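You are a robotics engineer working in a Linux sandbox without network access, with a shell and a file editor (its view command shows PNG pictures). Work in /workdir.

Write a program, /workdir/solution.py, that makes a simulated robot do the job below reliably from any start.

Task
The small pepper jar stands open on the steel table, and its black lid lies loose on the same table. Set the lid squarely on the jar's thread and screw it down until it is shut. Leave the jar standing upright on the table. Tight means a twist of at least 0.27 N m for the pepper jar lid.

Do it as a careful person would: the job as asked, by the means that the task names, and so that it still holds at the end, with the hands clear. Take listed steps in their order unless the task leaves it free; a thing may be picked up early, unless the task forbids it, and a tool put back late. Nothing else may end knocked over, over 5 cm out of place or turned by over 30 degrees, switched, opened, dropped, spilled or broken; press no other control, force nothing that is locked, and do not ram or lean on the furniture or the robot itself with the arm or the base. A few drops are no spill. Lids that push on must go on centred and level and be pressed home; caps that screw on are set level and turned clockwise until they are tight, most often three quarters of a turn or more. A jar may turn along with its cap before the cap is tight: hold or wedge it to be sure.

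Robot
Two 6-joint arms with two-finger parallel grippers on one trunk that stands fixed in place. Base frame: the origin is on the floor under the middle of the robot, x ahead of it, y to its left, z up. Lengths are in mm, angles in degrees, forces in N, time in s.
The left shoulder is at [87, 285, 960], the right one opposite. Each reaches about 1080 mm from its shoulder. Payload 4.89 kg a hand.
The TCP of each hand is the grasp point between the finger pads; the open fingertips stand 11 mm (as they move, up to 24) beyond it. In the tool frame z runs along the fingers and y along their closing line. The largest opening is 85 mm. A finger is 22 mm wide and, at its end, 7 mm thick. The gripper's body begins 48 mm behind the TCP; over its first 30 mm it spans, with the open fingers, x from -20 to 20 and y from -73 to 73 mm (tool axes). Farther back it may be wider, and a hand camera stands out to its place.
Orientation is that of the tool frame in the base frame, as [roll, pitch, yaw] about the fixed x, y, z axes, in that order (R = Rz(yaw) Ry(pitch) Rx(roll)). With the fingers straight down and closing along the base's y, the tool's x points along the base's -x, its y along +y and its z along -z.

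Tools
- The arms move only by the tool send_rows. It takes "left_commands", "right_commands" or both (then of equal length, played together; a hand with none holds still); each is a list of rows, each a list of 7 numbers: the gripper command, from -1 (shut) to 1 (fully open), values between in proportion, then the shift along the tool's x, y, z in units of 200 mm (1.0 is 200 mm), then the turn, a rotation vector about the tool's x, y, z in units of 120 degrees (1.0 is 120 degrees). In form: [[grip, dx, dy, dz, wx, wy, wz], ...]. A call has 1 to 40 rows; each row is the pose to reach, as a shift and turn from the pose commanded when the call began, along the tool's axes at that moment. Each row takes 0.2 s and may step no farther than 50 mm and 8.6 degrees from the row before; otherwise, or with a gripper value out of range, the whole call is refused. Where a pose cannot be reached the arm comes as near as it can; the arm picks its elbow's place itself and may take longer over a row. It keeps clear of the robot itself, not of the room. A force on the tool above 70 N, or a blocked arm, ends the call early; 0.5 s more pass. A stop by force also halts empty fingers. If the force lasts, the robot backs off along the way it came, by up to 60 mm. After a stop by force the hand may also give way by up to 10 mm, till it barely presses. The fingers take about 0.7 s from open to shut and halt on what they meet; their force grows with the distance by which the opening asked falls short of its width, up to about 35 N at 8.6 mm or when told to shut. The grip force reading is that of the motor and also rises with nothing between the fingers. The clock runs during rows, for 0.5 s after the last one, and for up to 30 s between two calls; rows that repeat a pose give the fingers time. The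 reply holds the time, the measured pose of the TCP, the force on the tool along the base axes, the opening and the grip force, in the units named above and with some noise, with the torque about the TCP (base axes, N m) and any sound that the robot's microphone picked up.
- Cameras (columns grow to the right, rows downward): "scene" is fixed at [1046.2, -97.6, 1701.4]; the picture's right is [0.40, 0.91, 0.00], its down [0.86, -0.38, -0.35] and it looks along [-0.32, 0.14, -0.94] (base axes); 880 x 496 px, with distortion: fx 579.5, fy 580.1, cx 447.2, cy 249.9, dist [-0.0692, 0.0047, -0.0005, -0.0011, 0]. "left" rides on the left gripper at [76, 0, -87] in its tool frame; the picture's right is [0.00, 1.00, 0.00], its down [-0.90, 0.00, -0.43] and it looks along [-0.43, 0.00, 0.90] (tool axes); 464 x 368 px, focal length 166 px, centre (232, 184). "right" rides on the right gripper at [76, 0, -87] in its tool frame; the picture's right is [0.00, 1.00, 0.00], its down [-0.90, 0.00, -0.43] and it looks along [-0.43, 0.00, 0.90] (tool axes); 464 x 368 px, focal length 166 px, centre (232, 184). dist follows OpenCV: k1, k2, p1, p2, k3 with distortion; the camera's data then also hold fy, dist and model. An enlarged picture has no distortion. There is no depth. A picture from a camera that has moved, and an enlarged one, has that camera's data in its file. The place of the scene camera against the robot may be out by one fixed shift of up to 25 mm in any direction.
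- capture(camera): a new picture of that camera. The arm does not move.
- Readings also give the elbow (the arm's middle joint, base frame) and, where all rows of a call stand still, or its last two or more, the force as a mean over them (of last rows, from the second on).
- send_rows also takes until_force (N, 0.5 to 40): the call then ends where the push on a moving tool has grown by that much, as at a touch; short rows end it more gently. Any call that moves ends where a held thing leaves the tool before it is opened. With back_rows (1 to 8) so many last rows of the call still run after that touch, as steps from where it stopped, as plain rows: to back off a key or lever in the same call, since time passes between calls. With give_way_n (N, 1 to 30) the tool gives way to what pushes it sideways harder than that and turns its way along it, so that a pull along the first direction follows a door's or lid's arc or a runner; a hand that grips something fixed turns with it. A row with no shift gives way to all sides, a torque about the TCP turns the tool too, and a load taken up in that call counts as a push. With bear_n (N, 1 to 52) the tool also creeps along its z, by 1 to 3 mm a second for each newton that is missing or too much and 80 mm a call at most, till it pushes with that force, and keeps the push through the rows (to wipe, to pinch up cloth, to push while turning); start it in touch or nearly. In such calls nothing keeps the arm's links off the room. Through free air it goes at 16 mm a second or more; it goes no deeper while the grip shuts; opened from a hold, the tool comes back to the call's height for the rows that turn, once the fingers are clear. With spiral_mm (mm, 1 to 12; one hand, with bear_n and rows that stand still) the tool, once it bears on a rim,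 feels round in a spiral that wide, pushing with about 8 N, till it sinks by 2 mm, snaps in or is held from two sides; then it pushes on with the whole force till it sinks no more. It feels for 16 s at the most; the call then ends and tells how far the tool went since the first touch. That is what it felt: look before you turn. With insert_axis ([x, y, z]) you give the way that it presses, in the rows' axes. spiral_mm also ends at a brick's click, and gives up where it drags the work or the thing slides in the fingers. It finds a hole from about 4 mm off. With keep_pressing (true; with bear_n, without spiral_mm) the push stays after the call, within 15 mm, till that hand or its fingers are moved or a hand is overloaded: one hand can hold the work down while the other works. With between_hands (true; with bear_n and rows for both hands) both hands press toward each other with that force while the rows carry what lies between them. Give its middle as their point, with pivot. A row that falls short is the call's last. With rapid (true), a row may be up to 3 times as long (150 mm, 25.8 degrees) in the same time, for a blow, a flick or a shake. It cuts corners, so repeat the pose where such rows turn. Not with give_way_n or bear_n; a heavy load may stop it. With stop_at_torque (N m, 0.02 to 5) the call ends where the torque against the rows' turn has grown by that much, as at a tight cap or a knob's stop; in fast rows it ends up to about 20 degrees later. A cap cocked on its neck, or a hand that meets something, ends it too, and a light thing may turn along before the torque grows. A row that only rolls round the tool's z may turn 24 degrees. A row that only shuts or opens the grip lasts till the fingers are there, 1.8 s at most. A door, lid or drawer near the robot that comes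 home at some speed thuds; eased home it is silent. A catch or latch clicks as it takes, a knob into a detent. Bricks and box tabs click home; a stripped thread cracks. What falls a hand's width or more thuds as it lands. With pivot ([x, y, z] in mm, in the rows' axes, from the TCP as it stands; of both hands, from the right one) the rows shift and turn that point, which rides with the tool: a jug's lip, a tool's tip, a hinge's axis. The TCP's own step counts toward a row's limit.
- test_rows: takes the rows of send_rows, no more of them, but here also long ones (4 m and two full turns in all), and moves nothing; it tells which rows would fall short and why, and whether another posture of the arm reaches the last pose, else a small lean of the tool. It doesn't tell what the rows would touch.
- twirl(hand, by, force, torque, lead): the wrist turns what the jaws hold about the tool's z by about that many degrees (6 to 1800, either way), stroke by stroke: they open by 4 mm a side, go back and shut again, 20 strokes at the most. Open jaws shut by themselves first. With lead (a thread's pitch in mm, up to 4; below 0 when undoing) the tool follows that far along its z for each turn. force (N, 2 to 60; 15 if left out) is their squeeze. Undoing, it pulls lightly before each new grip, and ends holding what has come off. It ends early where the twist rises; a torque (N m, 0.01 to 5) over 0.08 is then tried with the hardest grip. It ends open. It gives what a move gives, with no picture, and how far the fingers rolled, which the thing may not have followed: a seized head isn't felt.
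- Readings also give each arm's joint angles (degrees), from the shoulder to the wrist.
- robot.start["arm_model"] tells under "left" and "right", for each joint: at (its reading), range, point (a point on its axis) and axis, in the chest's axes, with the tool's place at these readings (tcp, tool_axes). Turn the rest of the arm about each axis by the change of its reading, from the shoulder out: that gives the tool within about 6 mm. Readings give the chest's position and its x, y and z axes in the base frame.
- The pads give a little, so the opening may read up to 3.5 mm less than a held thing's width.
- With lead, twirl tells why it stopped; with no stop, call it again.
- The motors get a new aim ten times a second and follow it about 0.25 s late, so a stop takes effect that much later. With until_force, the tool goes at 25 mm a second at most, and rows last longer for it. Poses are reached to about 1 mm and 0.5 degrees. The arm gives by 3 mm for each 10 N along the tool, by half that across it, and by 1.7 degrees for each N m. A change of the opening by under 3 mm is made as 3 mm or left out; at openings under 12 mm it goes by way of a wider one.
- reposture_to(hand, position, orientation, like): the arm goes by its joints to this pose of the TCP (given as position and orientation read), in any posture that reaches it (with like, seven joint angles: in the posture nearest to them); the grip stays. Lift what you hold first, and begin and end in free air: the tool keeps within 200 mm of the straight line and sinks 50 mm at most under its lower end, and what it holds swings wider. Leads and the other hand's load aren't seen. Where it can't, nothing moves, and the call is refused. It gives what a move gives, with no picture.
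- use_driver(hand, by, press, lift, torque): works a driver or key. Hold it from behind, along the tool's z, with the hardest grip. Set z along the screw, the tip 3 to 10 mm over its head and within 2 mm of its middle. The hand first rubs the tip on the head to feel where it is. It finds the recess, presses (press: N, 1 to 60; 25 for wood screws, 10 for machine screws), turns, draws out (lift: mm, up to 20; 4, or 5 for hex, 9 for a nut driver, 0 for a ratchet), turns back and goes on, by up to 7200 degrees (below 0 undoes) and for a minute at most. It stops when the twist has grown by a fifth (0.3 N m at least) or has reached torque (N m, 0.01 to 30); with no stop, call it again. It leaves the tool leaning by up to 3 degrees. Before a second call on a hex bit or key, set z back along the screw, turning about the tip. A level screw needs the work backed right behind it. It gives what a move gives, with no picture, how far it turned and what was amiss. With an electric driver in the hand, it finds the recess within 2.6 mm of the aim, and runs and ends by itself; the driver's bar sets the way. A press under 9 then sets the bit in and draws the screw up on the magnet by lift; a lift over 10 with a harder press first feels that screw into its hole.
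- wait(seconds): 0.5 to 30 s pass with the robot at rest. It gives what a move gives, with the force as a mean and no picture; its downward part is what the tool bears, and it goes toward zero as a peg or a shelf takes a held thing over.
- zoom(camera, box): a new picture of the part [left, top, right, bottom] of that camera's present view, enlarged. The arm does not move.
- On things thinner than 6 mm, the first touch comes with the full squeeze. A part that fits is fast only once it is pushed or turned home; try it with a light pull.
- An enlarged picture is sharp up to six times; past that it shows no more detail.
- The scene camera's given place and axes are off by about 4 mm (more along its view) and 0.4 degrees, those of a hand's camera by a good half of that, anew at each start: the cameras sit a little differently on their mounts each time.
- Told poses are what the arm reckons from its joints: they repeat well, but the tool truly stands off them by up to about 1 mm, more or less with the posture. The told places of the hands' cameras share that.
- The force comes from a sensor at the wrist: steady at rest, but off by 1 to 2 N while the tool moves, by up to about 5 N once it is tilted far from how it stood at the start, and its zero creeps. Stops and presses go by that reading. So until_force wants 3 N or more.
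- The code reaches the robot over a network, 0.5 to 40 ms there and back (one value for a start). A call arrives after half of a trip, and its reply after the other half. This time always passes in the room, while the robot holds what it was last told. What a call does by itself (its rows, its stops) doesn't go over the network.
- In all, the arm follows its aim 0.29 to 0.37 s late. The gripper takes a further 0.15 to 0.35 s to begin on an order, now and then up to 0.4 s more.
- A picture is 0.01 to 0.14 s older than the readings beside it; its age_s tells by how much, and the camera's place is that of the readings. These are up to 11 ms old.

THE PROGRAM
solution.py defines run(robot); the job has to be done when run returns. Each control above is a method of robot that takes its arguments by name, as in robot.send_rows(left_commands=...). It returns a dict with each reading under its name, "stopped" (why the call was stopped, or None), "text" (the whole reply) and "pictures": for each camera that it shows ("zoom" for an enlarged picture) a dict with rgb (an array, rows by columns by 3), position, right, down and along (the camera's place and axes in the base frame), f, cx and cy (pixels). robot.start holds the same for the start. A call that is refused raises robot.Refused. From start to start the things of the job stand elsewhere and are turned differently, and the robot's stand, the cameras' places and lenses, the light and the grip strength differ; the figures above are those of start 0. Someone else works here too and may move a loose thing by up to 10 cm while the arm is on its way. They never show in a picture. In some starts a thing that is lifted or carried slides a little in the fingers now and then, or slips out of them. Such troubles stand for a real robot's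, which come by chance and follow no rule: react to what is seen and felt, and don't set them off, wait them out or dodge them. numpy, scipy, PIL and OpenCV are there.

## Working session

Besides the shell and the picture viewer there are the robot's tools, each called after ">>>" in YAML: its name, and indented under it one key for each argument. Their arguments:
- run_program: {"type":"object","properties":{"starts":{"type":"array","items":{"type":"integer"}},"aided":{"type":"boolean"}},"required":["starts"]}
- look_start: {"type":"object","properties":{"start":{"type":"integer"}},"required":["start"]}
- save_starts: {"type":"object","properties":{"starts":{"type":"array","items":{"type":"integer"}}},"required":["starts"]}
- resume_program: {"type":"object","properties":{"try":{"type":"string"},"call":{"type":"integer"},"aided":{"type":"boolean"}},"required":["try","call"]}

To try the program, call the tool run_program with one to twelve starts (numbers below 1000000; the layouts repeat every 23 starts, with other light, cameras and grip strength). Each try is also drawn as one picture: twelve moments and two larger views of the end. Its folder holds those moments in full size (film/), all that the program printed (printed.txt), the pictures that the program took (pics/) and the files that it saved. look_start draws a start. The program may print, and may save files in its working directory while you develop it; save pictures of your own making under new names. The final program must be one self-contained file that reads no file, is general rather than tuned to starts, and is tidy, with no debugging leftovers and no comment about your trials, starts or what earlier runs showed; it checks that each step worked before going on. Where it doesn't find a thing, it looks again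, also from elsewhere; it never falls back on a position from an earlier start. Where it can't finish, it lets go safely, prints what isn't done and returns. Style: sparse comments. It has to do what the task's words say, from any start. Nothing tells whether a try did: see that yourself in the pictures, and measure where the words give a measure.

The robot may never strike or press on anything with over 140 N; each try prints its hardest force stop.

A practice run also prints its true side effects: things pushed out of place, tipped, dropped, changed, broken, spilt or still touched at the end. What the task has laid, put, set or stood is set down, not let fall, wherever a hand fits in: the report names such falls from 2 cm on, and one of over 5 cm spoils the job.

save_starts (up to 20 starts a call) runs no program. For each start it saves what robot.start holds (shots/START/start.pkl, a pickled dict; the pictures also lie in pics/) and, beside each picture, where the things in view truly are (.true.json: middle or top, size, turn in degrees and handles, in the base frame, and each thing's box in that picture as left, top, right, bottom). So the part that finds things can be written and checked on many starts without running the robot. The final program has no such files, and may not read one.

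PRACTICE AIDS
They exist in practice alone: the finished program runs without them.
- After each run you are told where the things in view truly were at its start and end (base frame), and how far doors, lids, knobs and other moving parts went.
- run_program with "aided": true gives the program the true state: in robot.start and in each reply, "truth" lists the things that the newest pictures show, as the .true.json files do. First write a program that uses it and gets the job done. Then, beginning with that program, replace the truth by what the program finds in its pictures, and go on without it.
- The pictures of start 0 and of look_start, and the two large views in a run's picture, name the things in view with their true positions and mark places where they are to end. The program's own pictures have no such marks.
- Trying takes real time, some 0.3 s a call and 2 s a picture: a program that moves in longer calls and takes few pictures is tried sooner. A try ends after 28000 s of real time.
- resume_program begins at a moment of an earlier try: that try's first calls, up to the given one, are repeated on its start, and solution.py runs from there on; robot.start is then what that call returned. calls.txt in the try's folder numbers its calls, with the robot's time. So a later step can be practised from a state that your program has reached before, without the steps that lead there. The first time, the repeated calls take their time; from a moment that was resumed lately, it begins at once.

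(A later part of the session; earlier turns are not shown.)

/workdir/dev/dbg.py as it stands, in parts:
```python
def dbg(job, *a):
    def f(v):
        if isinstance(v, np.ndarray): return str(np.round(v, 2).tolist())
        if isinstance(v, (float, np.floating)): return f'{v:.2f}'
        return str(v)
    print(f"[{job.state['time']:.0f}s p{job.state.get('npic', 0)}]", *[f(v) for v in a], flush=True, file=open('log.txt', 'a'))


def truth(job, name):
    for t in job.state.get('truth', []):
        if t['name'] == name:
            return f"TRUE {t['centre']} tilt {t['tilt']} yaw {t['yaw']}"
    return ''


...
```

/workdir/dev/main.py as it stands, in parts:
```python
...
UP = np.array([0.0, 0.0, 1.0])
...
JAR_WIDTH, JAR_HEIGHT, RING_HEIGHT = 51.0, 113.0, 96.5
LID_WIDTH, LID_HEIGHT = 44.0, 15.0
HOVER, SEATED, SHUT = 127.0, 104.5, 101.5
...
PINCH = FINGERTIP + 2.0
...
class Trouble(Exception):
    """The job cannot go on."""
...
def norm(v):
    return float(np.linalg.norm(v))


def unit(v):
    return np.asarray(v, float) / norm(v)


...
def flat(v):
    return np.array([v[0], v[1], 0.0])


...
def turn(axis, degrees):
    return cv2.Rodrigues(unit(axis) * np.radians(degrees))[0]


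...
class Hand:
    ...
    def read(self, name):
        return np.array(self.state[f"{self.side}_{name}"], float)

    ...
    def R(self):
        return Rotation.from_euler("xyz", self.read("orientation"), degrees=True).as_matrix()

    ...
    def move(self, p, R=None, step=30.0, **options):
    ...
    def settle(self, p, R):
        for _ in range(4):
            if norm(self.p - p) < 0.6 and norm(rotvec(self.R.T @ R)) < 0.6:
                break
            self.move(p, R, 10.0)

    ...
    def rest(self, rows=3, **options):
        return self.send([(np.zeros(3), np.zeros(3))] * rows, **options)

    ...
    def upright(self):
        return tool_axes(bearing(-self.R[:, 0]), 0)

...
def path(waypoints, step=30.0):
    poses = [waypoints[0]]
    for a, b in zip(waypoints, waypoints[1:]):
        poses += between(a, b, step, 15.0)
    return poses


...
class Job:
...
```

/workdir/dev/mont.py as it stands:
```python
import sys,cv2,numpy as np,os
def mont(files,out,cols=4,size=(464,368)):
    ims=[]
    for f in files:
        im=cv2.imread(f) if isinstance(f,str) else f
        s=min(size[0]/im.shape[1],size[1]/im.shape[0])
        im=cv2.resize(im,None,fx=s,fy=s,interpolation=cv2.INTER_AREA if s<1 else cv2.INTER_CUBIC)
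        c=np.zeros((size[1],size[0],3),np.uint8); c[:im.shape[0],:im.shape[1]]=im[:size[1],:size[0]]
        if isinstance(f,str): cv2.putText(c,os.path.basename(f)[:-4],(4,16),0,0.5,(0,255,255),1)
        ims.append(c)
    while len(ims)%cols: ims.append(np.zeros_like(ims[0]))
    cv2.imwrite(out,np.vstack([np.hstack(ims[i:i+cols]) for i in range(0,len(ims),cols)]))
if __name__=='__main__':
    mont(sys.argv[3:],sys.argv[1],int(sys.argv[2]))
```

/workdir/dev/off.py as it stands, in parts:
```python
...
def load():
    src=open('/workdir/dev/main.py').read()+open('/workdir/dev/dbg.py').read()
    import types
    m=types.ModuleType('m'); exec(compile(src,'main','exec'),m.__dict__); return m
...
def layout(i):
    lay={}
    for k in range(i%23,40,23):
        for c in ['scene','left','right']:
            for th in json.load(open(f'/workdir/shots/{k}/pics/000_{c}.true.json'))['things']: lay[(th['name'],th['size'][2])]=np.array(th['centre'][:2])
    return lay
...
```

```bash
cd /workdir; sed -n 760,1120p dev/main.py; cat dev/build.py; cat dev/dbg.py; cat dev/sum.sh
```

```text
                    break
        dbg(self, 'carried', hand.p, hand.read('finger_gap'), truth(self, 'pepper jar'))  #DBG
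        self.put_jar(hand)
        seen = self.see_jar(hand)
        self.jar = self.jar if seen is None else seen
        if seen is None or norm(seen - legs[-1][0]) > 12 or hand is not self.holder:
            self.leave_jar(hand)
            return False
        return self.grip_jar(hand, bearing(hand.R[:, 2]))

    def secure_jar(self):
        for _ in range(8):
            if self.jar is None or self.lid is None:
                self.reposture(self.holder, False)
                self.reposture(self.capper, False)
                if not self.survey():
                    raise Trouble("the jar, the lid or the table's edges were not found")
            for hand in (self.holder, self.capper):
                legs = self.plan_hold(hand)
                if legs:
                    break
            else:
                raise Trouble("the jar cannot be reached safely")
            dbg(self, 'plan', hand.side, [(l[0][:2].round().tolist(), round(l[1])) for l in legs])  #DBG
            self.reposture(self.other(hand), False)
            self.lookout(self.other(hand), 0)
            self.reposture(hand, True)
            if self.take_jar(hand, legs[0][1]) and self.carry_jar(hand, legs):
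                return
        raise Trouble("the jar could not be held")

    def find_neck(self):
        """Look down on the neck ring at two rolls, which tells the jar's axis and the camera's own offset."""
        hand = self.capper
        hand.jaws(62)
        if abs(hand.roll) > 100:
            hand.spin_to(0)
        R = tool_axes(bearing(self.jar - hand.kin.base), 0)
        self.travel(hand, self.jar + (JAR_HEIGHT + 90) * UP, R)
        hand.move(self.jar + (JAR_HEIGHT + 40) * UP, R, 12)
        sights = []
        for roll in (-80, 90):
            hand.spin_to(roll)
            view = hand.look(self.jar + RING_HEIGHT * UP, 70)
            foot, _, share = locate(view, NECK, self.jar, 12, 9)
            keep(self, 'neck', view, guess=self.jar, found=foot)  #DBG
            dbg(self, 'neck', foot, view.score, share, truth(self, 'pepper jar'))  #DBG
            if share < 0.55:
                return
            sights.append((foot, hand.R))
        A = np.vstack([np.hstack([np.eye(2), -R[:2, :2]]) for _, R in sights])
        x = np.linalg.solve(A, np.concatenate([foot[:2] for foot, _ in sights]))
        sunk = np.mean([foot[2] for foot, _ in sights]) - TABLE_Z
        if norm(x[2:]) < 7 and abs(sunk) < 7:
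            self.jar = on_table(x)
            hand.bias = hand.bias + [*x[2:], sunk]
        dbg(self, 'axis', self.jar, 'bias', hand.bias)  #DBG

    # -------- the lid

    def plan_pinch(self):
        """The most upright way to take the lid where it lies: (heading, lean)."""
        hand = self.capper
        obstacles = self.obstacles(hand, lid=False)
        radial = bearing(self.lid - hand.kin.base)
        for wanted, bend in ((25, 22), (15, 12), (4, 8)):
            for lean in (0, 10, 17, 24, 31, 37):
                for change in sorted(range(-90, 91, 15), key=abs):
                    poses = [pinch_pose(self.lid, radial + change, lean, up) for up in (0, 50, 130)]
                    if hand.clearance(poses, obstacles, bend=bend) > wanted:
                        return radial + change, lean
        return None

    def pinch_lid(self, heading, lean):
        """Come down on the lid, looking at each step; False if it is not where it was."""
        hand = self.capper
        for up in (130, 45):
            if up > 100:
                self.travel(hand, *pinch_pose(self.lid, heading, lean, up))
            else:
                hand.move(*pinch_pose(self.lid, heading, lean, up), step=20)
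            seen = self.see_lid(hand)
            if seen is None or norm(seen - self.lid) > 14:
                hand.move(*pinch_pose(self.lid, heading, lean, 130))
                self.lid = seen if seen is not None else self.search_near(hand, LID, self.lid, 0.55)
                return False
            self.lid = seen
        hand.move(*pinch_pose(self.lid, heading, lean, 22), step=12)
        hand.move(*pinch_pose(self.lid, heading, lean), step=4, until_force=5)
        held = hand.p[2] < pinch_pose(self.lid, heading, lean, 4)[0][2] and hand.grip(LID_WIDTH)
        dbg(self, 'pinch', heading, lean, hand.p, hand.read('finger_gap'), hand.read('grasp_force'), truth(self, 'pepper jar lid'))  #DBG
        if not held:
            self.leave_lid()
        return held

    def leave_lid(self, rise=60):
        self.capper.jaws(62)
        self.capper.move(self.capper.p + rise * UP, step=15)

    def put_lid(self, spot, heading, lean):
        hand = self.capper
        hand.move(*pinch_pose(spot, heading, lean, 10), step=15)
        self.lid = spot + flat(hand.p - pinch_pose(spot, heading, lean)[0])
        hand.move(*pinch_pose(self.lid, heading, lean, -4), step=1.5, until_force=4)
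        dbg(self, 'put lid', hand.p, hand.read('finger_gap'), truth(self, 'pepper jar lid'))  #DBG
        self.leave_lid()

    def put_lid_back(self):
        hand = self.capper
        self.travel(hand, self.lid + max(hand.p[2] - TABLE_Z, 40) * UP, hand.upright())
        self.put_lid(self.lid, bearing(-hand.R[:, 0]), 0)

    def bring_lid_nearer(self, heading, lean):
        hand = self.capper
        obstacles = self.obstacles(hand, lid=False)
        for spot in self.spots(self.lid, False):
            radial = bearing(spot - hand.kin.base)
            if hand.clearance([pinch_pose(spot, radial, 0, up) for up in (0, 50, 130)], obstacles, bend=26) < 35:
                continue
            poses = path([pinch_pose(foot, heading, lean, 10) for foot in (self.lid, spot)])
            if hand.clearance(poses, obstacles, bend=6) > min(20, hand.clearance(poses[:1], obstacles, bend=6) - 2):
                hand.move(*poses[0], step=4)
                return self.put_lid(spot, heading, lean)
        raise Trouble("there is no free place to take the lid from above")

    def fetch_lid(self):
        """End with the lid held from straight above; False if it is out of sight or reach."""
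        hand = self.capper
        for _ in range(8):
            if self.lid is None and not self.survey():
                return False
            hand.jaws(66)
            plan = self.plan_pinch()
            if plan is None:
                return False
            if self.pinch_lid(*plan):
                if plan[1] == 0:
                    return True
                self.bring_lid_nearer(*plan)
        raise Trouble("the lid could not be picked up")

    def lid_in_hand(self):
        """The held lid's foot along the tool's axes and its tilt, or None if it has slid too far."""
        hand = self.capper
        p, R = hand.p, hand.R
        view = hand.look(p + 15 * R[:, 2], 78)
        foot, axis, share = locate(view, LID_HELD, p + PINCH * R[:, 2], 10, 12, -R[:, 2], R[:, 0])
        keep(self, 'inhand', view, found=foot, axis=axis)  #DBG
        dbg(self, 'in hand', R.T @ (foot - p), R.T @ axis, view.score, share, 'world', foot, truth(self, 'pepper jar lid'))  #DBG
        foot, askew = R.T @ (foot - p), np.degrees(np.arcsin(axis @ R[:, 0]))
        return (foot, askew) if share > 0.55 and abs(askew) < 12 and abs(foot[0]) < 9 and foot[2] > 12 else None

    def lid_on_jar(self):
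        """Seen from the holding hand: the lid's foot, counted from the jar's, and its tilt; None on a bare jar."""
        view = self.holder.look(self.jar + 108 * UP, 70)
        jar, _, ring = locate(view, RING_FRONT, self.jar, 12, 9)
        mouth, shoulder = [np.nanmedian(sample(view.smooth, outline(view, np.array(arc(22, h, -50, 50, 30)), jar)[0]))
                           for h in (JAR_HEIGHT + 1, RING_HEIGHT - 10)]
        dbg(self, 'mouth', mouth - shoulder, 'ring', jar - self.jar, ring)  #DBG
        if mouth > shoulder - 0.15:
            return None
        foot, axis, share = locate(view, LID_CLOSE, jar + 108 * UP, 8, 9, UP, np.eye(3)[:2])
        keep(self, 'onjar', view, found=foot, axis=axis, jar=jar, guess=self.jar)  #DBG
        dbg(self, 'on jar', 'lid', foot - jar, tilt(axis), view.score, share, truth(self, 'pepper jar lid'))  #DBG
        return foot - jar, tilt(axis)

    def carry_lid(self):
        """Bring the lid low over the table up to the jar, then over its neck."""
        hand = self.capper
        R = hand.upright()
        hand.move(hand.p + 15 * UP, R, 5)
        away = flat(hand.p - self.jar)
        beside = hand.p - away + 115 * unit(away + [1e-6, 0, 0])
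        if norm(away) > 130 and hand.clearance(path([(hand.p, R), (beside, R)]), self.obstacles(hand)) > 15:
            hand.move(beside, R, 20)
        hand.move(flat(hand.p) + (TABLE_Z + HOVER + PINCH) * UP, R, 20)
        self.travel(hand, self.jar + (HOVER + PINCH) * UP, R)

    def lower_lid(self, base, R):
        """Lower the lid until it bears, feeling for the neck if it rests on the rim. True once it has sunk."""
        hand = self.capper
        hand.settle(base + (JAR_HEIGHT + 5) * UP, R)
        dbg(self, 'above', hand.p - base, truth(self, 'pepper jar lid'), truth(self, 'pepper jar'))  #DBG
        for feel in (False, False, True):
            if feel:
                stopped = hand.rest(4, bear_n=7, spiral_mm=4)
                dbg(self, 'SPIRAL', hand.p - base, stopped, truth(self, 'pepper jar lid'))  #DBG
            else:
                hand.move(base + (SEATED - 4) * UP, R, 1.5, until_force=3.5)
                dbg(self, 'touch', hand.p - base, truth(self, 'pepper jar lid'))  #DBG
            if (hand.p - base)[2] < SEATED + 3:
                return True
        return False

    def seat_lid(self):
        """Set the held lid level on the thread; if that fails, put it back to be picked up anew."""
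        hand = self.capper
        self.turned = self.twist = 0.0
        for _ in range(3):
            held = self.lid_in_hand()
            if held is None:
                break
            foot, askew = held
            R = hand.upright() @ turn([0, 1, 0], askew if abs(askew) > 2 else 0)
            base = self.jar - R @ foot
            if self.lower_lid(base, R):
                return self.leave_lid(35)
            hand.move(base + HOVER * UP, R, 10)
        self.put_lid_back()

    def grip_on_jar(self, foot, roll):
        hand = self.capper
        hand.jaws(62)
        if norm(flat(hand.p - self.jar)) > 20:
            self.travel(hand, self.jar + (HOVER + PINCH + 30) * UP, tool_axes(bearing(self.jar - hand.kin.base), 0))
        hand.spin_to(roll)
        R, p = hand.upright(), self.jar + foot + PINCH * UP
        hand.move(p + 20 * UP, R, 12)
        if not hand.move(p, R, 5, until_force=5):
            hand.settle(p, R)
        if norm(hand.p - p) < 4 and hand.grip(LID_WIDTH):
            return True
        self.leave_lid(35)
        return False

    def screw(self, height):
        """One clockwise stroke. It ends when the lid is tight or binds early, or at the wrist's limit."""
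        hand = self.capper
        idle = hand.read("torque")[2]
        if not self.grip_on_jar(height * UP, -165):
            return
        idle = (idle + hand.read("torque")[2]) / 2
        start, firm, self.twist = hand.roll - self.turned, 0, 0.0
        for _ in range(40):
            early = self.turned < 150 and height > SHUT + 1.5
            if self.twist > (TWIST_BINDS if early else TWIST_AIM) or firm > 3 or hand.roll > 165:
                break
            angle, step = (70, 9) if early else (20, 3) if self.twist < 0.1 else (4, 2)
            angle = min(angle, 170 - hand.roll)
            stopped = hand.spin(angle, step, angle / 90, stop_at_torque=0.25)
            self.turned, self.twist = hand.roll - start, hand.read("torque")[2] - idle
            firm += self.twist > TWIST_ENOUGH
            dbg(self, 'screw', self.turned, self.twist, hand.read('ft_force'), hand.p[2], self.holder.read('torque')[2], self.holder.read('finger_gap'), str(stopped)[:30], truth(self, 'pepper jar lid'), truth(self, 'pepper jar'))  #DBG
        self.leave_lid(35)

    def take_off(self, foot):
        """Undo a lid that does not sit square and lift it over the neck."""
        hand = self.capper
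        angle = min(self.turned + 30, 320) if self.turned else 0
        if not self.grip_on_jar(foot, angle / 2):
            return False
        for part in range(int(np.ceil(angle / 110))):
            hand.spin(-min(angle - 110 * part, 110), 9, -1)
        self.turned = 0.0
        if hand.move(hand.p + (HOVER - foot[2]) * UP, step=3, until_force=6):
            self.turned = 180.0
            self.leave_lid(35)
            return False
        return True

    def cap(self):
        """Take the next step that the state of the jar calls for. True once it is shut and tight."""
        seen = self.lid_on_jar()
        if seen is None:
            if self.fetch_lid():
                self.carry_lid()
                self.seat_lid()
            else:
                self.leave_jar(self.holder)
            return False
        foot, askew = seen
        square = askew < 3.5 and foot[2] < SEATED + 2.5
        shut = square and foot[2] < SHUT + 1.5
        if shut and self.twist > TWIST_ENOUGH:
            return True
        if shut or square and self.twist < TWIST_BINDS:
            self.screw(foot[2])
        elif self.take_off(foot):
            self.seat_lid()
        return False

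    def work(self):
        for _ in range(14):
            try:
                if not self.holder.load:
                    self.secure_jar()
                    self.find_neck()
                if self.cap():
                    break
            except Slipped:
                self.leave_lid()
                self.lid = None
        else:
            raise Trouble("the lid is not screwed on tight")
        self.capper.move(self.capper.p + 90 * UP)
        self.leave_jar(self.holder)
        if self.see_jar(self.holder) is None:
            raise Trouble("the lid is tight, but the jar was not seen standing upright")

    def let_go(self):
        """Set down whatever is still held, and back away from it."""
        for hand in (self.capper, self.holder):
            if hand.load == LID_WIDTH:
                hand.load = None
                hand.move(on_table(hand.p), step=5, until_force=4)
                self.leave_lid(90)
            elif hand.load == JAR_WIDTH:
                self.put_jar(hand)
                self.leave_jar(hand)


def run(robot):
    job = Job(robot)
    try:
        job.work()
    except (Trouble, robot.Refused) as trouble:
        print(f"Not done: {trouble}.")
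        with suppress(Slipped, robot.Refused):
            job.let_go()
import sys,re
src=open('/workdir/dev/main.py').read()
if sys.argv[1]=='final':
    src=''.join(l for l in src.splitlines(True) if '#DBG' not in l)
else:
    src+=open('/workdir/dev/dbg.py').read()
    for extra in sys.argv[2:]: src+=open(extra).read()
open('/workdir/solution.py','w').write(src)
compile(src,'solution.py','exec')


def dbg(job, *a):
    def f(v):
        if isinstance(v, np.ndarray): return str(np.round(v, 2).tolist())
        if isinstance(v, (float, np.floating)): return f'{v:.2f}'
        return str(v)
    print(f"[{job.state['time']:.0f}s p{job.state.get('npic', 0)}]", *[f(v) for v in a], flush=True, file=open('log.txt', 'a'))


def truth(job, name):
    for t in job.state.get('truth', []):
        if t['name'] == name:
            return f"TRUE {t['centre']} tilt {t['tilt']} yaw {t['yaw']}"
    return ''


def keep(job, tag, view, **more):
    import pickle
    n = job.state['nkeep'] = job.state.get('nkeep', 0) + 1
    pickle.dump(dict(tag=tag, rgb=view.rgb, origin=view.origin, axes=view.axes, f=view.f, centre=view.centre,
                     state={k: v for k, v in job.state.items() if k not in ('pictures', 'text', 'arm_model')}, **more), open(f'k{n:03d}_{tag}.pkl', 'wb'))
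#!/bin/bash
# one-line-ish summary per run folder
for d in $(ls -dv /workdir/runs/$1*); do
  echo "== $(basename $d) $(tail -1 $d/calls.txt | cut -d' ' -f1-3) $(cat $d/printed.txt | tail -2 | cut -c1-200) | plans $(grep -c '\] plan ' $d/log.txt) pinch $(grep -c '\] pinch' $d/log.txt) | $(grep '\] touch' $d/log.txt | cut -d' ' -f4-6 | tr '\n' ' ') | $(grep '\] screw' $d/log.txt | tail -1 | cut -d' ' -f4-5) | $(grep 'on jar' $d/log.txt | tail -1 | sed 's/.* lid \[/[/; s/TRUE.*//') | $(grep 'in hand' $d/log.txt | cut -d' ' -f5-8 | tr '\n' ' ')"
  grep "SLIP\|STOP\|search\|SPIRAL" $d/log.txt | cut -c1-${2:-170}
done
```

```bash
cd /workdir; for d in runs/014* runs/015*; do echo "$d $(grep '\] carried\|\] down' $d/log.txt | cut -c1-80 | tr '\n' ' ')"; done; grep -A4 '\] carried' runs/014_start1002/log.txt runs/014_start20003/log.txt; ls runs/014_start1002 | head -50
```

```text
runs/014_start1000 [42s p12] carried [764.2, 100.7, 782.2] 51.2  [44s p12] down [764.7, 100.7, 776.3]  
runs/014_start1001 [41s p12] carried [724.6, -19.0, 781.7] 51.3  [43s p12] down [724.7, -18.9, 776.6]  
runs/014_start1002 [51s p12] carried [745.1, 120.5, 783.1] 51.2  [52s p12] down [745.0, 120.2, 783.1]  
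runs/014_start112 [44s p12] carried [785.4, 80.3, 782.0] 50.4  [46s p12] down [785.7, 80.1, 775.9]  
runs/014_start113 [47s p12] carried [785.5, 79.8, 781.6] 50.0  [49s p12] down [785.7, 79.8, 776.2]  
runs/014_start114 [46s p12] carried [845.2, -19.4, 781.9] 50.9  [47s p12] down [845.4, -19.6, 776.1]  
runs/014_start20001 [48s p12] carried [780.3, 75.0, 781.8] 50.8  [50s p12] down [780.3, 75.2, 775.2]  
runs/014_start20002 [48s p12] carried [785.1, 80.1, 782.1] 51.6  [50s p12] down [785.1, 80.0, 776.0]  
runs/014_start20003 [44s p12] carried [685.0, 200.1, 783.1] 50.8  [45s p12] down [685.0, 200.1, 783.1]  
runs/014_start500004 [42s p12] carried [785.1, 81.2, 781.5] 50.2  [44s p12] down [786.2, 81.1, 776.2]  
runs/014_start500005 [43s p12] carried [725.2, 160.1, 781.5] 51.6  [45s p12] down [725.8, 160.2, 776.1]  
runs/014_start500006 [40s p12] carried [764.7, 100.7, 782.4] 50.7  [42s p12] down [764.8, 100.7, 776.4]  
runs/015_start230 [53s p13] carried [804.7, 41.2, 782.4] 51.2  [55s p13] down [805.0, 40.4, 776.4]  
runs/015_start231 [50s p12] carried [805.1, 40.0, 781.5] 51.7  [52s p12] down [805.5, 40.2, 775.9]  
runs/015_start232 [48s p12] carried [723.8, 160.7, 782.1] 50.7  [50s p12] down [725.2, 160.7, 776.5]  
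runs/015_start233 [46s p12] carried [785.1, 80.3, 781.9] 51.1  [48s p12] down [785.1, 80.5, 776.9]  
runs/015_start234 [46s p12] carried [784.6, 80.3, 782.0] 51.6  [48s p12] down [785.0, 80.4, 776.5]  
runs/015_start235 [45s p12] carried [725.3, -18.8, 782.0] 51.2  [47s p12] down [725.6, -18.7, 776.1]  
runs/015_start236 [45s p12] carried [715.7, 85.1, 781.7] 51.6  [46s p12] down [715.8, 85.2, 776.4]  
runs/015_start240 [47s p12] carried [805.6, 41.3, 782.4] 50.8  [49s p12] down [805.5, 40.5, 776.4]  
runs/015_start247 [48s p12] carried [704.8, 180.3, 781.9] 51.1  [50s p12] down [705.3, 180.2, 776.1]  
runs/015_start248 [52s p12] carried [725.1, 160.0, 782.7] 51.6  [55s p12] down [725.7, 160.0, 775.5]  
runs/015_start249 [51s p12] carried [845.6, -18.7, 782.0] 50.4  [53s p12] down [845.7, -18.8, 775.9]  
runs/015_start252 [48s p12] carried [845.2, -19.1, 782.2] 50.4  [50s p12] down [845.3, -19.2, 776.1]  
runs/014_start1002/log.txt:[51s p12] carried [745.1, 120.5, 783.1] 51.2 
runs/014_start1002/log.txt-[52s p12] down [745.0, 120.2, 783.1] 
runs/014_start1002/log.txt-[54s p13] see jar [755.87, 120.76, 720.69] 0.97 0.98 
runs/014_start1002/log.txt-[57s p13] grip jar 51.2 36.3 [3.2, 1.6, 2.9] 
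runs/014_start1002/log.txt-[68s p14] neck [755.87, 121.11, 718.96] 0.68 0.91 
--
runs/014_start20003/log.txt:[44s p12] carried [685.0, 200.1, 783.1] 50.8 
runs/014_start20003/log.txt-[45s p12] down [685.0, 200.1, 783.1] 
runs/014_start20003/log.txt-[47s p13] see jar [699.74, 199.68, 719.36] 0.97 1.00 
runs/014_start20003/log.txt-[52s p13] grip jar 50.4 23.9 [-1.1, -3.2, 0.8] 
runs/014_start20003/log.txt-[62s p14] neck [699.0, 200.86, 718.24] 0.71 0.93 
calls.txt
film
film.png
k001_survey.pkl
k002_survey.pkl
k003_survey.pkl
k004_survey.pkl
k005_jar.pkl
k006_jar.pkl
k007_jar.pkl
k008_jar.pkl
k009_jar.pkl
k010_neck.pkl
k011_neck.pkl
k012_onjar.pkl
k013_lid.pkl
k014_lid.pkl
k015_lid.pkl
k016_lid.pkl
k017_inhand.pkl
k018_onjar.pkl
k019_onjar.pkl
log.txt
pics
printed.txt
solution.py
```

```bash
cd /workdir; cat dev/off.py | head -60; cat dev/mc.py; python3 - <<'E'
import pickle
for i in range(3):
    s=pickle.load(open(f'shots/{i}/start.pkl','rb'))
    print(s['pictures']['scene']['position'], s['left_position'])
E
cat runs/015_start230/log.txt | cut -c1-150
```

```text
import sys,pickle,numpy as np,importlib.util
sys.path.insert(0,'/workdir')
def load():
    src=open('/workdir/dev/main.py').read()+open('/workdir/dev/dbg.py').read()
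    import types
    m=types.ModuleType('m'); exec(compile(src,'main','exec'),m.__dict__); return m
class Fake:
    class Refused(Exception): pass
    def __init__(s,i): s.start=pickle.load(open(f'/workdir/shots/{i}/start.pkl','rb'))
import cv2,glob
from mont import mont
def kview(m,f):
    k=pickle.load(open(f,'rb'))
    v=m.View(dict(position=k['origin'],right=k['axes'][0],down=k['axes'][1],along=k['axes'][2],f=k['f'],cx=k['centre'][0]+.5,cy=k['centre'][1]+.5,rgb=k['rgb']))
    return v,k
def img(v,gamma=0.6):
    a=np.clip(np.asarray(v.rgb,np.float32),0,255)/255
    return np.ascontiguousarray((a**gamma*255).astype(np.uint8)[...,::-1])
def draw(m,im,v,shape,foot,axis=None,col=(0,0,255)):
    uv,n=m.outline(v,shape,np.asarray(foot,float),m.UP if axis is None else axis)
    for p in uv: cv2.circle(im,(int(p[0]*16),int(p[1]*16)),14,col,-1,cv2.LINE_AA,4)
    return im
def label(im,t,y=16):
    cv2.putText(im,t,(4,y),0,0.5,(0,255,255),1); return im
def tr(k,name):
    for t in k['state'].get('truth',[]):
        if t['name']==name: return t
import json
def layout(i):
    lay={}
    for k in range(i%23,40,23):
        for c in ['scene','left','right']:
            for th in json.load(open(f'/workdir/shots/{k}/pics/000_{c}.true.json'))['things']: lay[(th['name'],th['size'][2])]=np.array(th['centre'][:2])
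    return lay
def sviews(m,i):
    out,_=pickle.load(open(glob.glob(f'/workdir/runs/00[78]_start{i}/survey.pkl')[0],'rb'))
    return [m.View(m.stitch(*p)) for s,p in out]
# offline Monte-Carlo of the planners with displaced things
import sys,re,time; sys.path.insert(0,'/workdir/dev')
from off import *
from multiprocessing import Pool
m=load(); m.dbg=lambda *a:None
cv2.setNumThreads(1)
LAY={}
for f in glob.glob('/workdir/runs/01[234]_start*/*.txt'):
    t=open(f).read()
    if 'survey jar' not in t: continue
    i=int(re.search(r'start(\d+)',f).group(1))%23
    g=lambda p:np.array(eval(re.search(p+r' (\[.*?\])',t).group(1)))
    e=eval(re.search(r'edges (\[.*\])',t).group(1))
    b=[np.array([*v,720.]) for k,v in layout(i).items() if k[0][0]=='r'] or [np.array([985,346,720.])]
    LAY[i]=(g('survey jar'),g('survey lid'),b,e)
def job(i):
    j=m.Job(Fake(i)); jar,lid,b,e=LAY[i]
    j.jar,j.lid,j.bottles=jar.copy(),lid.copy(),b
    j.edges=[(np.array([-1.,0,0]),e[0][0]),(np.array([0,-1.,0]),e[1][0]-15)]
    return j
def setpose(j,h,p,R,flipped):
    from scipy.spatial.transform import Rotation
    j.state[h.side+'_position']=list(p); j.state[h.side+'_orientation']=list(Rotation.from_matrix(R).as_euler('xyz',degrees=True))
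    j.state[h.side+'_joint angles']=list(np.insert(h.kin.solve(p,R,flipped)[0],2,0))
def one(a):
    i,seed=a; r=np.random.default_rng(seed*100+i); j=job(i)
    for _ in range(100):
        j=job(i); d=m.turn(m.UP,r.uniform(0,360))[:,0]*r.uniform(40,100)
        if seed%2: j.jar=j.jar+d
        else: j.lid=j.lid+d
        if m.norm(j.jar-j.lid)>60 and min(j.margin(j.jar),j.margin(j.lid))>35 and all(m.norm(j.jar-b)>100 for b in j.bottles): break
    t=time.time(); tag=f'{i} {seed} jar {j.jar[:2].round()} lid {j.lid[:2].round()} b {j.bottles[0][:2]}'
    for h in (j.holder,j.capper):
        legs=j.plan_hold(h)
        if legs: break
    else: return 'NOHOLD '+tag
    if h is j.capper: return f'right {tag} {legs[-1][0][:2]}'
    j.jar=legs[-1][0]; setpose(j,h,*m.hold_pose(*legs[-1]),True); j.capper.opening=66; j.state['right_finger_gap']=66; j.state['left_finger_gap']=51; h.opening=0
    plan=j.plan_pinch()
    if plan is None: return 'NOPINCH '+tag
    return f'ok {tag} {plan[1]} {time.time()-t:.1f}'
if __name__=='__main__':
    with Pool(2) as p: out=p.map(one,[(i,s) for i in sorted(LAY) for s in range(int(sys.argv[1]))])
    print(len(out),'cases',len(LAY),'layouts; slowest ok',max(float(o.split()[-1]) for o in out if o[:2]=='ok'))
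    for o in out:
        if o[:2]!='ok': print(o)
[1046.2  -97.6 1701.4] [648.3, 402.8, 989.3]
[ 959.8  133.5 1663.9] [540.2, 150.3, 1061.5]
[ 931.2 -831.5 1497.1] [630.9, 390.1, 1021.2]
[10s p8] survey jar [1020.0, 170.0, 720.0] 0.66 
[10s p8] survey lid [990.0, -115.0, 720.0] 0.90 next 0.61 
[10s p8] edges [(-721, 0.93), (399, 0.54)]
[10s p8] bottle [1005.0, 340.0, 720.0] 0.58
[10s p8] bottle [1015.0, 510.0, 720.0] 0.49
[10s p8] no bottle [855.0, 830.0, 720.0] 0.35
[10s p8] plan left [([1020.0, 170.0], 20), ([905.0, 125.0], 8), ([790.0, 80.0], -5)]
[30s p9] see jar [1038.59, 171.54, 714.66] 0.97 1.00 
[32s p9] plan left [([1039.0, 172.0], 11), ([924.0, 106.0], 2), ([810.0, 40.0], -7)]
[34s p10] see jar [1038.92, 170.22, 714.65] 0.98 1.00 
[37s p11] see jar [1038.02, 169.69, 715.48] 0.98 1.00 
[39s p12] see jar [1036.47, 169.35, 715.72] 0.98 1.00 
[41s p13] see jar [1035.83, 169.4, 715.56] 0.97 1.00 
[45s p13] grip jar 51.2 33.5 [3.8, 3.3, -4.6] 
[53s p13] carried [804.7, 41.2, 782.4] 51.2 
[55s p13] down [805.0, 40.4, 776.4] 
[57s p14] see jar [810.5, 39.05, 715.71] 0.98 1.00 
[62s p14] grip jar 51.2 33.6 [3.1, 2.9, -3.8] 
[72s p15] neck [803.95, 37.06, 721.26] 0.74 0.90 
[76s p16] neck [804.4, 40.97, 720.83] 0.74 0.90 
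[76s p16] axis [804.34, 38.99, 720.0] bias [-1.8, -0.81, 1.05]
[76s p17] mouth 0.35 ring [5.88, -1.19, -3.77] 1.00
[81s p18] see lid [999.45, -121.09, 718.05] 0.84 0.83 
[84s p19] see lid [999.23, -120.9, 719.18] 0.90 0.95 
[90s p19] pinch 18.14 24 [994.3, -122.4, 746.2] 43.6 33.4 
[96s p19] put lid [904.5, -162.1, 746.0] 43.6 
[104s p20] see lid [908.61, -160.73, 720.84] 0.87 0.86 
[106s p21] see lid [909.79, -160.53, 719.96] 0.74 0.84 
[113s p21] pinch 17.00 0 [910.5, -160.6, 743.8] 43.6 33.6 
[119s p21] route right 2 16.50 [804.34, 38.99, 870.5]
[124s p22] in hand [0.12, -0.21, 23.77] [0.0, -0.0, -1.0] 0.78 0.95 world [805.18, 38.48, 847.13] 
[126s p22] above [0.0, 0.17, 118.03]  
[129s p22] touch [-0.1, 0.17, 104.63] 
[133s p23] mouth -0.85 ring [5.87, -0.87, -4.04] 1.00
[133s p23] on jar lid [-0.16, -0.07, 104.44] 0.68 0.77 0.88 
[146s p23] screw 69.70 0.02 [-0.3, 0.6, -0.1] 847.70 -0.65 50.8 None  
[149s p23] screw 139.80 0.04 [0.2, 0.4, 0.1] 846.90 -0.61 50.8 None  
[152s p23] screw 209.80 0.01 [0.4, 0.1, -0.1] 846.00 -0.61 50.8 None  
[154s p23] screw 229.70 0.03 [0.1, 0.2, -0.4] 845.80 -0.60 50.8 None  
[157s p23] screw 249.40 0.20 [0.0, -0.2, -0.1] 845.60 -0.74 50.8 None  
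[158s p23] screw 253.10 0.27 [0.1, -0.4, 0.0] 845.50 -0.84 50.8 None  
[160s p23] screw 257.00 0.33 [0.1, -0.1, 0.2] 845.50 -0.93 50.8 None  
[161s p23] screw 260.80 0.41 [0.2, 0.0, -0.4] 845.40 -1.00 50.8 None  
[163s p23] screw 264.80 0.48 [0.0, -0.3, -0.2] 845.40 -1.08 50.8 None  
[166s p24] mouth -0.84 ring [6.21, -0.76, -4.19] 1.00
[166s p24] on jar lid [-0.92, 0.08, 101.77] 0.50 0.77 0.89 
[174s p25] see jar [813.21, 38.04, 715.96] 0.99 1.00 
```

```bash
cd /workdir; cat > dev/faults_tpl.py <<'E'


# ---- fault injection (dev only)
FAULTS = @@TABLE@@
_run = run


def run(robot):
    cam = np.array(robot.start['pictures']['scene']['position'])
    _, kind, arg = min(FAULTS, key=lambda f: norm(cam - f[0]))
    done = []

    def once(tag=0):
        if tag in done: return False
        done.append(tag); return True

    def drop(hand, width):
        dbg(hand, 'FAULT drop', hand.p)
        o, hand.opening = hand.opening, width + 9
        load, hand.load = hand.load, None
        hand.rest(4)
        hand.opening, hand.load = o, load

    def wrap(name, before=None, after=None, cls=Job):
        f = getattr(cls, name)
        def g(self, *a, **k):
            if before: before(self, *a)
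            r = f(self, *a, **k)
            if after: after(self, *a)
            return r
        setattr(cls, name, g)

    print('FAULT', kind, arg)
    if kind == 'jar_moved':
        def a(j, *_):
            if once(): j.jar = j.jar + [*arg, 0]; dbg(j, 'FAULT jar', j.jar)
        wrap('survey', after=a)
    if kind == 'lid_moved':
        def b(j, *_):
            if once(): j.lid = j.lid + [*arg, 0]; dbg(j, 'FAULT lid', j.lid)
        wrap('fetch_lid', before=b)
    if kind == 'lid_lost':
        def b(j, *_):
            if once(): j.lid = None; dbg(j, 'FAULT lid lost')
        wrap('fetch_lid', before=b)
    if kind == 'lid_slip':
        # arg = (dx, dy, height) of the lid's foot from the jar at which it is lost
        f = Job.carry_lid
        def g(j):
            if not once(): return f(j)
            h = j.capper; R = h.upright()
            if np.hypot(*arg[:2]) < 110: f(j)
            else: h.move(h.p + 15 * UP, R, 5)
            h.move(j.jar + [arg[0], arg[1], arg[2] + PINCH], R, 15)
            drop(h, LID_WIDTH)
            h.move(h.p + 25 * UP, R, 10)
            h.rest(5)
        Job.carry_lid = g
    if kind == 'jar_slip':
        f = Job.carry_jar
        def g(j, h, legs):
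            if not once(): return f(j, h, legs)
            m0 = Hand.move
            n = []
            def m(self, p, R=None, step=30.0, **o):
                n.append(1)
                if len(n) == 3:
                    drop(self, JAR_WIDTH)
                    Hand.move = m0
                    if arg:
                        load, self.load, self.opening = self.load, None, 62
                        m0(self, self.p - 45 * unit(flat(self.R[:, 2])), None, 10)
                        self.load, self.opening = load, 0
                return m0(self, p, R, step, **o)
            Hand.move = m
            return f(j, h, legs)
        Job.carry_jar = g
    if kind == 'askew':
        f = Job.lower_lid
        def g(j, base, R):
            if not once(): return f(j, base, R)
            h = j.capper; base = base + [*arg, 0]
            h.settle(base + (JAR_HEIGHT + 5) * UP, R)
            h.move(base + (SEATED - 4) * UP, R, 1.5, until_force=3.5)
            dbg(j, 'FAULT askew', h.p - base, truth(j, 'pepper jar lid'))
            return True
        Job.lower_lid = g
    if kind == 'cocked':
        f = Job.lower_lid
        def g(j, base, R):
            if not once(): return f(j, base, R)
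            T = turn(R[:, 1], arg)
            base = base + PINCH * (R[:, 2] - T @ R[:, 2])
            r = f(j, base, T @ R)
            dbg(j, 'FAULT cocked', r, truth(j, 'pepper jar lid'))
            return r
        Job.lower_lid = g
    if kind == 'letgo':
        def b(j, *_):
            if arg: j.capper.move(j.capper.p + [0, arg, 0])
            raise Trouble('injected')
        wrap('seat_lid', before=b)
    if kind == 'right':
        f = Job.plan_hold
        def g(j, hand):
            if hand is j.holder and once(): return None
            return f(j, hand)
        Job.plan_hold = g
    _run(robot)
E
cat > dev/faults.py <<'E'
# usage: python3 dev/faults.py "{0:('jar_moved',(60,-60)), ...}"
import sys,pickle,subprocess
t=eval(sys.argv[1]); rows=[]
for i,(k,a) in t.items():
    s=pickle.load(open(f'/workdir/shots/{i}/start.pkl','rb'))
    rows.append((list(map(float,s['pictures']['scene']['position'])),k,a))
open('/tmp/faults_x.py','w').write(open('/workdir/dev/faults_tpl.py').read().replace('@@TABLE@@',repr(rows)))
subprocess.run(['python3','/workdir/dev/build.py','dbg','/tmp/faults_x.py'],check=True)
print(list(t))
E
python3 - <<'E'
import sys; sys.path.insert(0,'/workdir/dev')
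from off import *
for i in range(23):
    print(i,{(k[0][:14]):v.round().tolist() for k,v in layout(i).items()})
E
```

```text
0 {'pepper jar': [1030.0, 169.0], 'rice wine bott': [1034.0, 518.0], 'pepper jar lid': [1000.0, -120.0]}
1 {'pepper jar': [1020.0, -10.0], 'pepper jar lid': [950.0, -70.0], 'rice wine bott': [846.0, 686.0]}
2 {'pepper jar': [773.0, 258.0], 'rice wine bott': [846.0, 692.0], 'pepper jar lid': [950.0, -120.0]}
3 {'pepper jar': [776.0, 133.0], 'rice wine bott': [861.0, 568.0]}
4 {'pepper jar': [887.0, 137.0], 'rice wine bott': [846.0, 589.0], 'pepper jar lid': [950.0, -120.0]}
5 {'pepper jar': [819.0, -90.0], 'rice wine bott': [875.0, 396.0], 'pepper jar lid': [900.0, -70.0]}
6 {'pepper jar': [715.0, 88.0], 'rice wine bott': [834.0, 568.0], 'pepper jar lid': [900.0, -70.0]}
7 {'pepper jar': [857.0, 141.0], 'rice wine bott': [846.0, 735.0], 'pepper jar lid': [950.0, -70.0]}
8 {'pepper jar': [740.0, 285.0], 'rice wine bott': [846.0, 634.0], 'pepper jar lid': [950.0, -70.0]}
9 {'pepper jar': [826.0, 140.0], 'rice wine bott': [678.0, 568.0], 'pepper jar lid': [900.0, -70.0]}
10 {'pepper jar': [989.0, 66.0], 'rice wine bott': [930.0, 346.0], 'pepper jar lid': [900.0, -120.0]}
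11 {'pepper jar': [866.0, 117.0], 'rice wine bott': [782.0, 592.0]}
12 {'pepper jar': [824.0, -16.0], 'rice wine bott': [925.0, 618.0]}
13 {'pepper jar': [795.0, 407.0], 'rice wine bott': [846.0, 706.0]}
14 {'pepper jar': [781.0, 78.0], 'rice wine bott': [894.0, 618.0]}
15 {'pepper jar': [890.0, 87.0], 'rice wine bott': [846.0, 549.0], 'pepper jar lid': [950.0, -20.0]}
16 {'pepper jar': [831.0, 327.0], 'rice wine bott': [796.0, 657.0], 'pepper jar lid': [900.0, -70.0]}
17 {'pepper jar': [709.0, 202.0], 'rice wine bott': [782.0, 631.0]}
18 {'pepper jar': [920.0, 358.0], 'rice wine bott': [796.0, 624.0], 'pepper jar lid': [900.0, -120.0]}
19 {'pepper jar': [995.0, 22.0], 'rice wine bott': [799.0, 518.0]}
20 {'pepper jar': [830.0, 118.0], 'rice wine bott': [809.0, 568.0], 'pepper jar lid': [950.0, -70.0]}
21 {'pepper jar': [991.0, 140.0], 'rice wine bott': [946.0, 446.0]}
22 {'pepper jar': [905.0, -103.0]}
```

```bash
cd /workdir; python3 dev/faults.py "{4:('jar_moved',(60,-70)), 7:('jar_moved',(-70,60)), 2:('lid_moved',(-60,70)), 6:('lid_lost',0), 8:('lid_slip',(60,-130,15)), 9:('lid_slip',(30,-90,127)), 11:('lid_slip',(12,-14,127)), 12:('jar_slip',1), 14:('askew',(4,-3)), 15:('cocked',7), 17:('letgo',0), 20:('right',0)}"
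```

```text
[4, 7, 2, 6, 8, 9, 11, 12, 14, 15, 17, 20]
```

>>> run_program:
  starts: [4,7,2,6,8,9,11,12,14,15,17,20]
  aided: true

```text
start 4: the program ran to its end; ended at 166 s after 100 calls; force stops 0; side effects: none; picture: runs/016_start4/film.png
truly, at the start (base frame, mm): pepper jar middle [887.0, 137.0, 777.0], turned -126.0 degrees; rice wine bottle middle [832.0, 417.0, 870.0], turned 0.0 degrees; pepper jar lid middle [950.0, -120.0, 728.0], turned 0.0 degrees
truly, at the end (base frame, mm): pepper jar middle [784.0, 77.0, 777.0], turned -124.0 degrees; pepper jar lid middle [784.0, 77.0, 829.0], turned 99.0 degrees; rice wine bottle middle [832.0, 417.0, 870.0], turned 0.0 degrees
FAULT jar_moved (60, -70)

start 7: the program ran to its end; ended at 167 s after 99 calls; force stops 0; side effects: none; picture: runs/016_start7/film.png
truly, at the start (base frame, mm): pepper jar middle [857.0, 141.0, 777.0], turned 174.0 degrees; rice wine bottle middle [832.0, 562.0, 870.0], turned 0.0 degrees; rice wine bottle middle [846.0, 735.0, 890.0], turned 0.0 degrees; pepper jar lid middle [950.0, -70.0, 728.0], turned 0.0 degrees
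truly, at the end (base frame, mm): pepper jar middle [792.0, 82.0, 777.0], turned -169.0 degrees; pepper jar lid middle [792.0, 82.0, 829.0], turned 99.0 degrees
FAULT jar_moved (-70, 60)

start 2: the program ran to its end; ended at 178 s after 106 calls; force stops 0; side effects: none; picture: runs/016_start2/film.png
truly, at the start (base frame, mm): pepper jar middle [773.0, 258.0, 777.0], turned 56.0 degrees; rice wine bottle middle [832.0, 520.0, 870.0], turned 0.0 degrees; rice wine bottle middle [846.0, 692.0, 890.0], turned 0.0 degrees
truly, at the end (base frame, mm): pepper jar middle [749.0, 122.0, 777.0], turned 68.0 degrees; pepper jar lid middle [749.0, 122.0, 829.0], turned 96.0 degrees; rice wine bottle middle [832.0, 520.0, 870.0], turned 0.0 degrees
FAULT lid_moved (-60, 70)

start 6: the program ran to its end; ended at 179 s after 107 calls; force stops 0; side effects: none; picture: runs/016_start6/film.png
truly, at the start (base frame, mm): pepper jar middle [715.0, 88.0, 777.0], turned 128.0 degrees; rice wine bottle middle [820.0, 396.0, 870.0], turned 0.0 degrees; rice wine bottle middle [834.0, 568.0, 890.0], turned 0.0 degrees; pepper jar lid middle [900.0, -70.0, 728.0], turned 0.0 degrees
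truly, at the end (base frame, mm): pepper jar middle [716.0, 85.0, 777.0], turned 149.0 degrees; pepper jar lid middle [716.0, 85.0, 829.0], turned 95.0 degrees; rice wine bottle middle [820.0, 396.0, 870.0], turned 0.0 degrees
FAULT lid_lost 0

start 8: the program ran to its end; ended at 203 s after 122 calls; force stops 0; side effects: none; picture: runs/016_start8/film.png
truly, at the start (base frame, mm): pepper jar middle [740.0, 285.0, 777.0], turned 47.0 degrees; rice wine bottle middle [832.0, 461.0, 870.0], turned 0.0 degrees; pepper jar lid middle [950.0, -70.0, 728.0], turned 0.0 degrees; rice wine bottle middle [846.0, 634.0, 890.0], turned 0.0 degrees
truly, at the end (base frame, mm): pepper jar middle [733.0, 159.0, 777.0], turned 57.0 degrees; pepper jar lid middle [733.0, 159.0, 829.0], turned 96.0 degrees; rice wine bottle middle [832.0, 461.0, 870.0], turned 0.0 degrees
FAULT lid_slip (60, -130, 15)

start 9: the program ran to its end; ended at 197 s after 121 calls; force stops 0; side effects: none; picture: runs/016_start9/film.png
truly, at the start (base frame, mm): pepper jar middle [826.0, 140.0, 777.0], turned 7.0 degrees; rice wine bottle middle [664.0, 396.0, 870.0], turned 0.0 degrees; rice wine bottle middle [678.0, 568.0, 890.0], turned 0.0 degrees
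truly, at the end (base frame, mm): pepper jar middle [788.0, 76.0, 777.0], turned -19.0 degrees; pepper jar lid middle [788.0, 76.0, 829.0], turned 87.0 degrees; rice wine bottle middle [664.0, 396.0, 870.0], turned 0.0 degrees
FAULT lid_slip (30, -90, 127)

start 11: the program ran to its end; ended at 765 s after 480 calls; force stops 0; side effects: pepper jar/cap on the floor; picture: runs/016_start11/film.png
truly, at the start (base frame, mm): pepper jar middle [866.0, 117.0, 777.0], turned 46.0 degrees; rice wine bottle middle [782.0, 592.0, 870.0], turned 0.0 degrees
truly, at the end (base frame, mm): pepper jar middle [822.0, 2.0, 777.0], turned -64.0 degrees
FAULT lid_slip (12, -14, 127)
Not done: the lid is not screwed on tight.

start 12: the program ran to its end; ended at 191 s after 120 calls; force stops 0; side effects: none; picture: runs/016_start12/film.png
truly, at the start (base frame, mm): pepper jar middle [824.0, -16.0, 777.0], turned 96.0 degrees; rice wine bottle middle [911.0, 446.0, 870.0], turned 0.0 degrees; rice wine bottle middle [925.0, 618.0, 890.0], turned 0.0 degrees
truly, at the end (base frame, mm): pepper jar middle [735.0, -23.0, 777.0], turned 121.0 degrees; pepper jar lid middle [735.0, -23.0, 829.0], turned 96.0 degrees
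FAULT jar_slip 1

start 14: the program ran to its end; ended at 135 s after 86 calls; force stops 0; side effects: none; picture: runs/016_start14/film.png
truly, at the start (base frame, mm): pepper jar middle [781.0, 78.0, 777.0], turned 115.0 degrees; rice wine bottle middle [880.0, 446.0, 870.0], turned 0.0 degrees; rice wine bottle middle [894.0, 618.0, 890.0], turned 0.0 degrees
truly, at the end (base frame, mm): pepper jar middle [784.0, 79.0, 777.0], turned 133.0 degrees; pepper jar lid middle [1036.0, 28.0, 728.0], turned -82.0 degrees; rice wine bottle middle [880.0, 446.0, 870.0], turned 0.0 degrees
FAULT askew (4, -3)
Not done: the jar cannot be reached safely.

start 15: the program ran to its end; ended at 167 s after 99 calls; force stops 0; side effects: none; picture: runs/016_start15/film.png
truly, at the start (base frame, mm): pepper jar middle [890.0, 87.0, 777.0], turned -155.0 degrees; rice wine bottle middle [832.0, 377.0, 870.0], turned 0.0 degrees; rice wine bottle middle [846.0, 549.0, 890.0], turned 0.0 degrees; pepper jar lid middle [950.0, -20.0, 728.0], turned 0.0 degrees
truly, at the end (base frame, mm): pepper jar middle [788.0, 80.0, 777.0], turned -162.0 degrees; pepper jar lid middle [788.0, 80.0, 829.0], turned 95.0 degrees; rice wine bottle middle [832.0, 377.0, 870.0], turned 0.0 degrees
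FAULT cocked 7

start 17: the program ran to its end; ended at 121 s after 73 calls; force stops 0; side effects: none; picture: runs/016_start17/film.png
truly, at the start (base frame, mm): pepper jar middle [709.0, 202.0, 777.0], turned 107.0 degrees; rice wine bottle middle [782.0, 631.0, 870.0], turned 0.0 degrees
truly, at the end (base frame, mm): pepper jar middle [688.0, 200.0, 777.0], turned 125.0 degrees; pepper jar lid middle [688.0, 200.0, 832.0], turned -2.0 degrees; rice wine bottle middle [782.0, 631.0, 870.0], turned 0.0 degrees
FAULT letgo 0
Not done: injected.

start 20: the program ran to its end; ended at 236 s after 126 calls; force stops 0; side effects: none; picture: runs/016_start20/film.png
truly, at the start (base frame, mm): pepper jar middle [830.0, 118.0, 777.0], turned -29.0 degrees; rice wine bottle middle [795.0, 396.0, 870.0], turned 0.0 degrees; pepper jar lid middle [950.0, -70.0, 728.0], turned 0.0 degrees; rice wine bottle middle [809.0, 568.0, 890.0], turned 0.0 degrees
truly, at the end (base frame, mm): pepper jar middle [795.0, 77.0, 777.0], turned -29.0 degrees; pepper jar lid middle [795.0, 77.0, 829.0], turned 95.0 degrees; rice wine bottle middle [795.0, 396.0, 870.0], turned 0.0 degrees
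FAULT right 0
```

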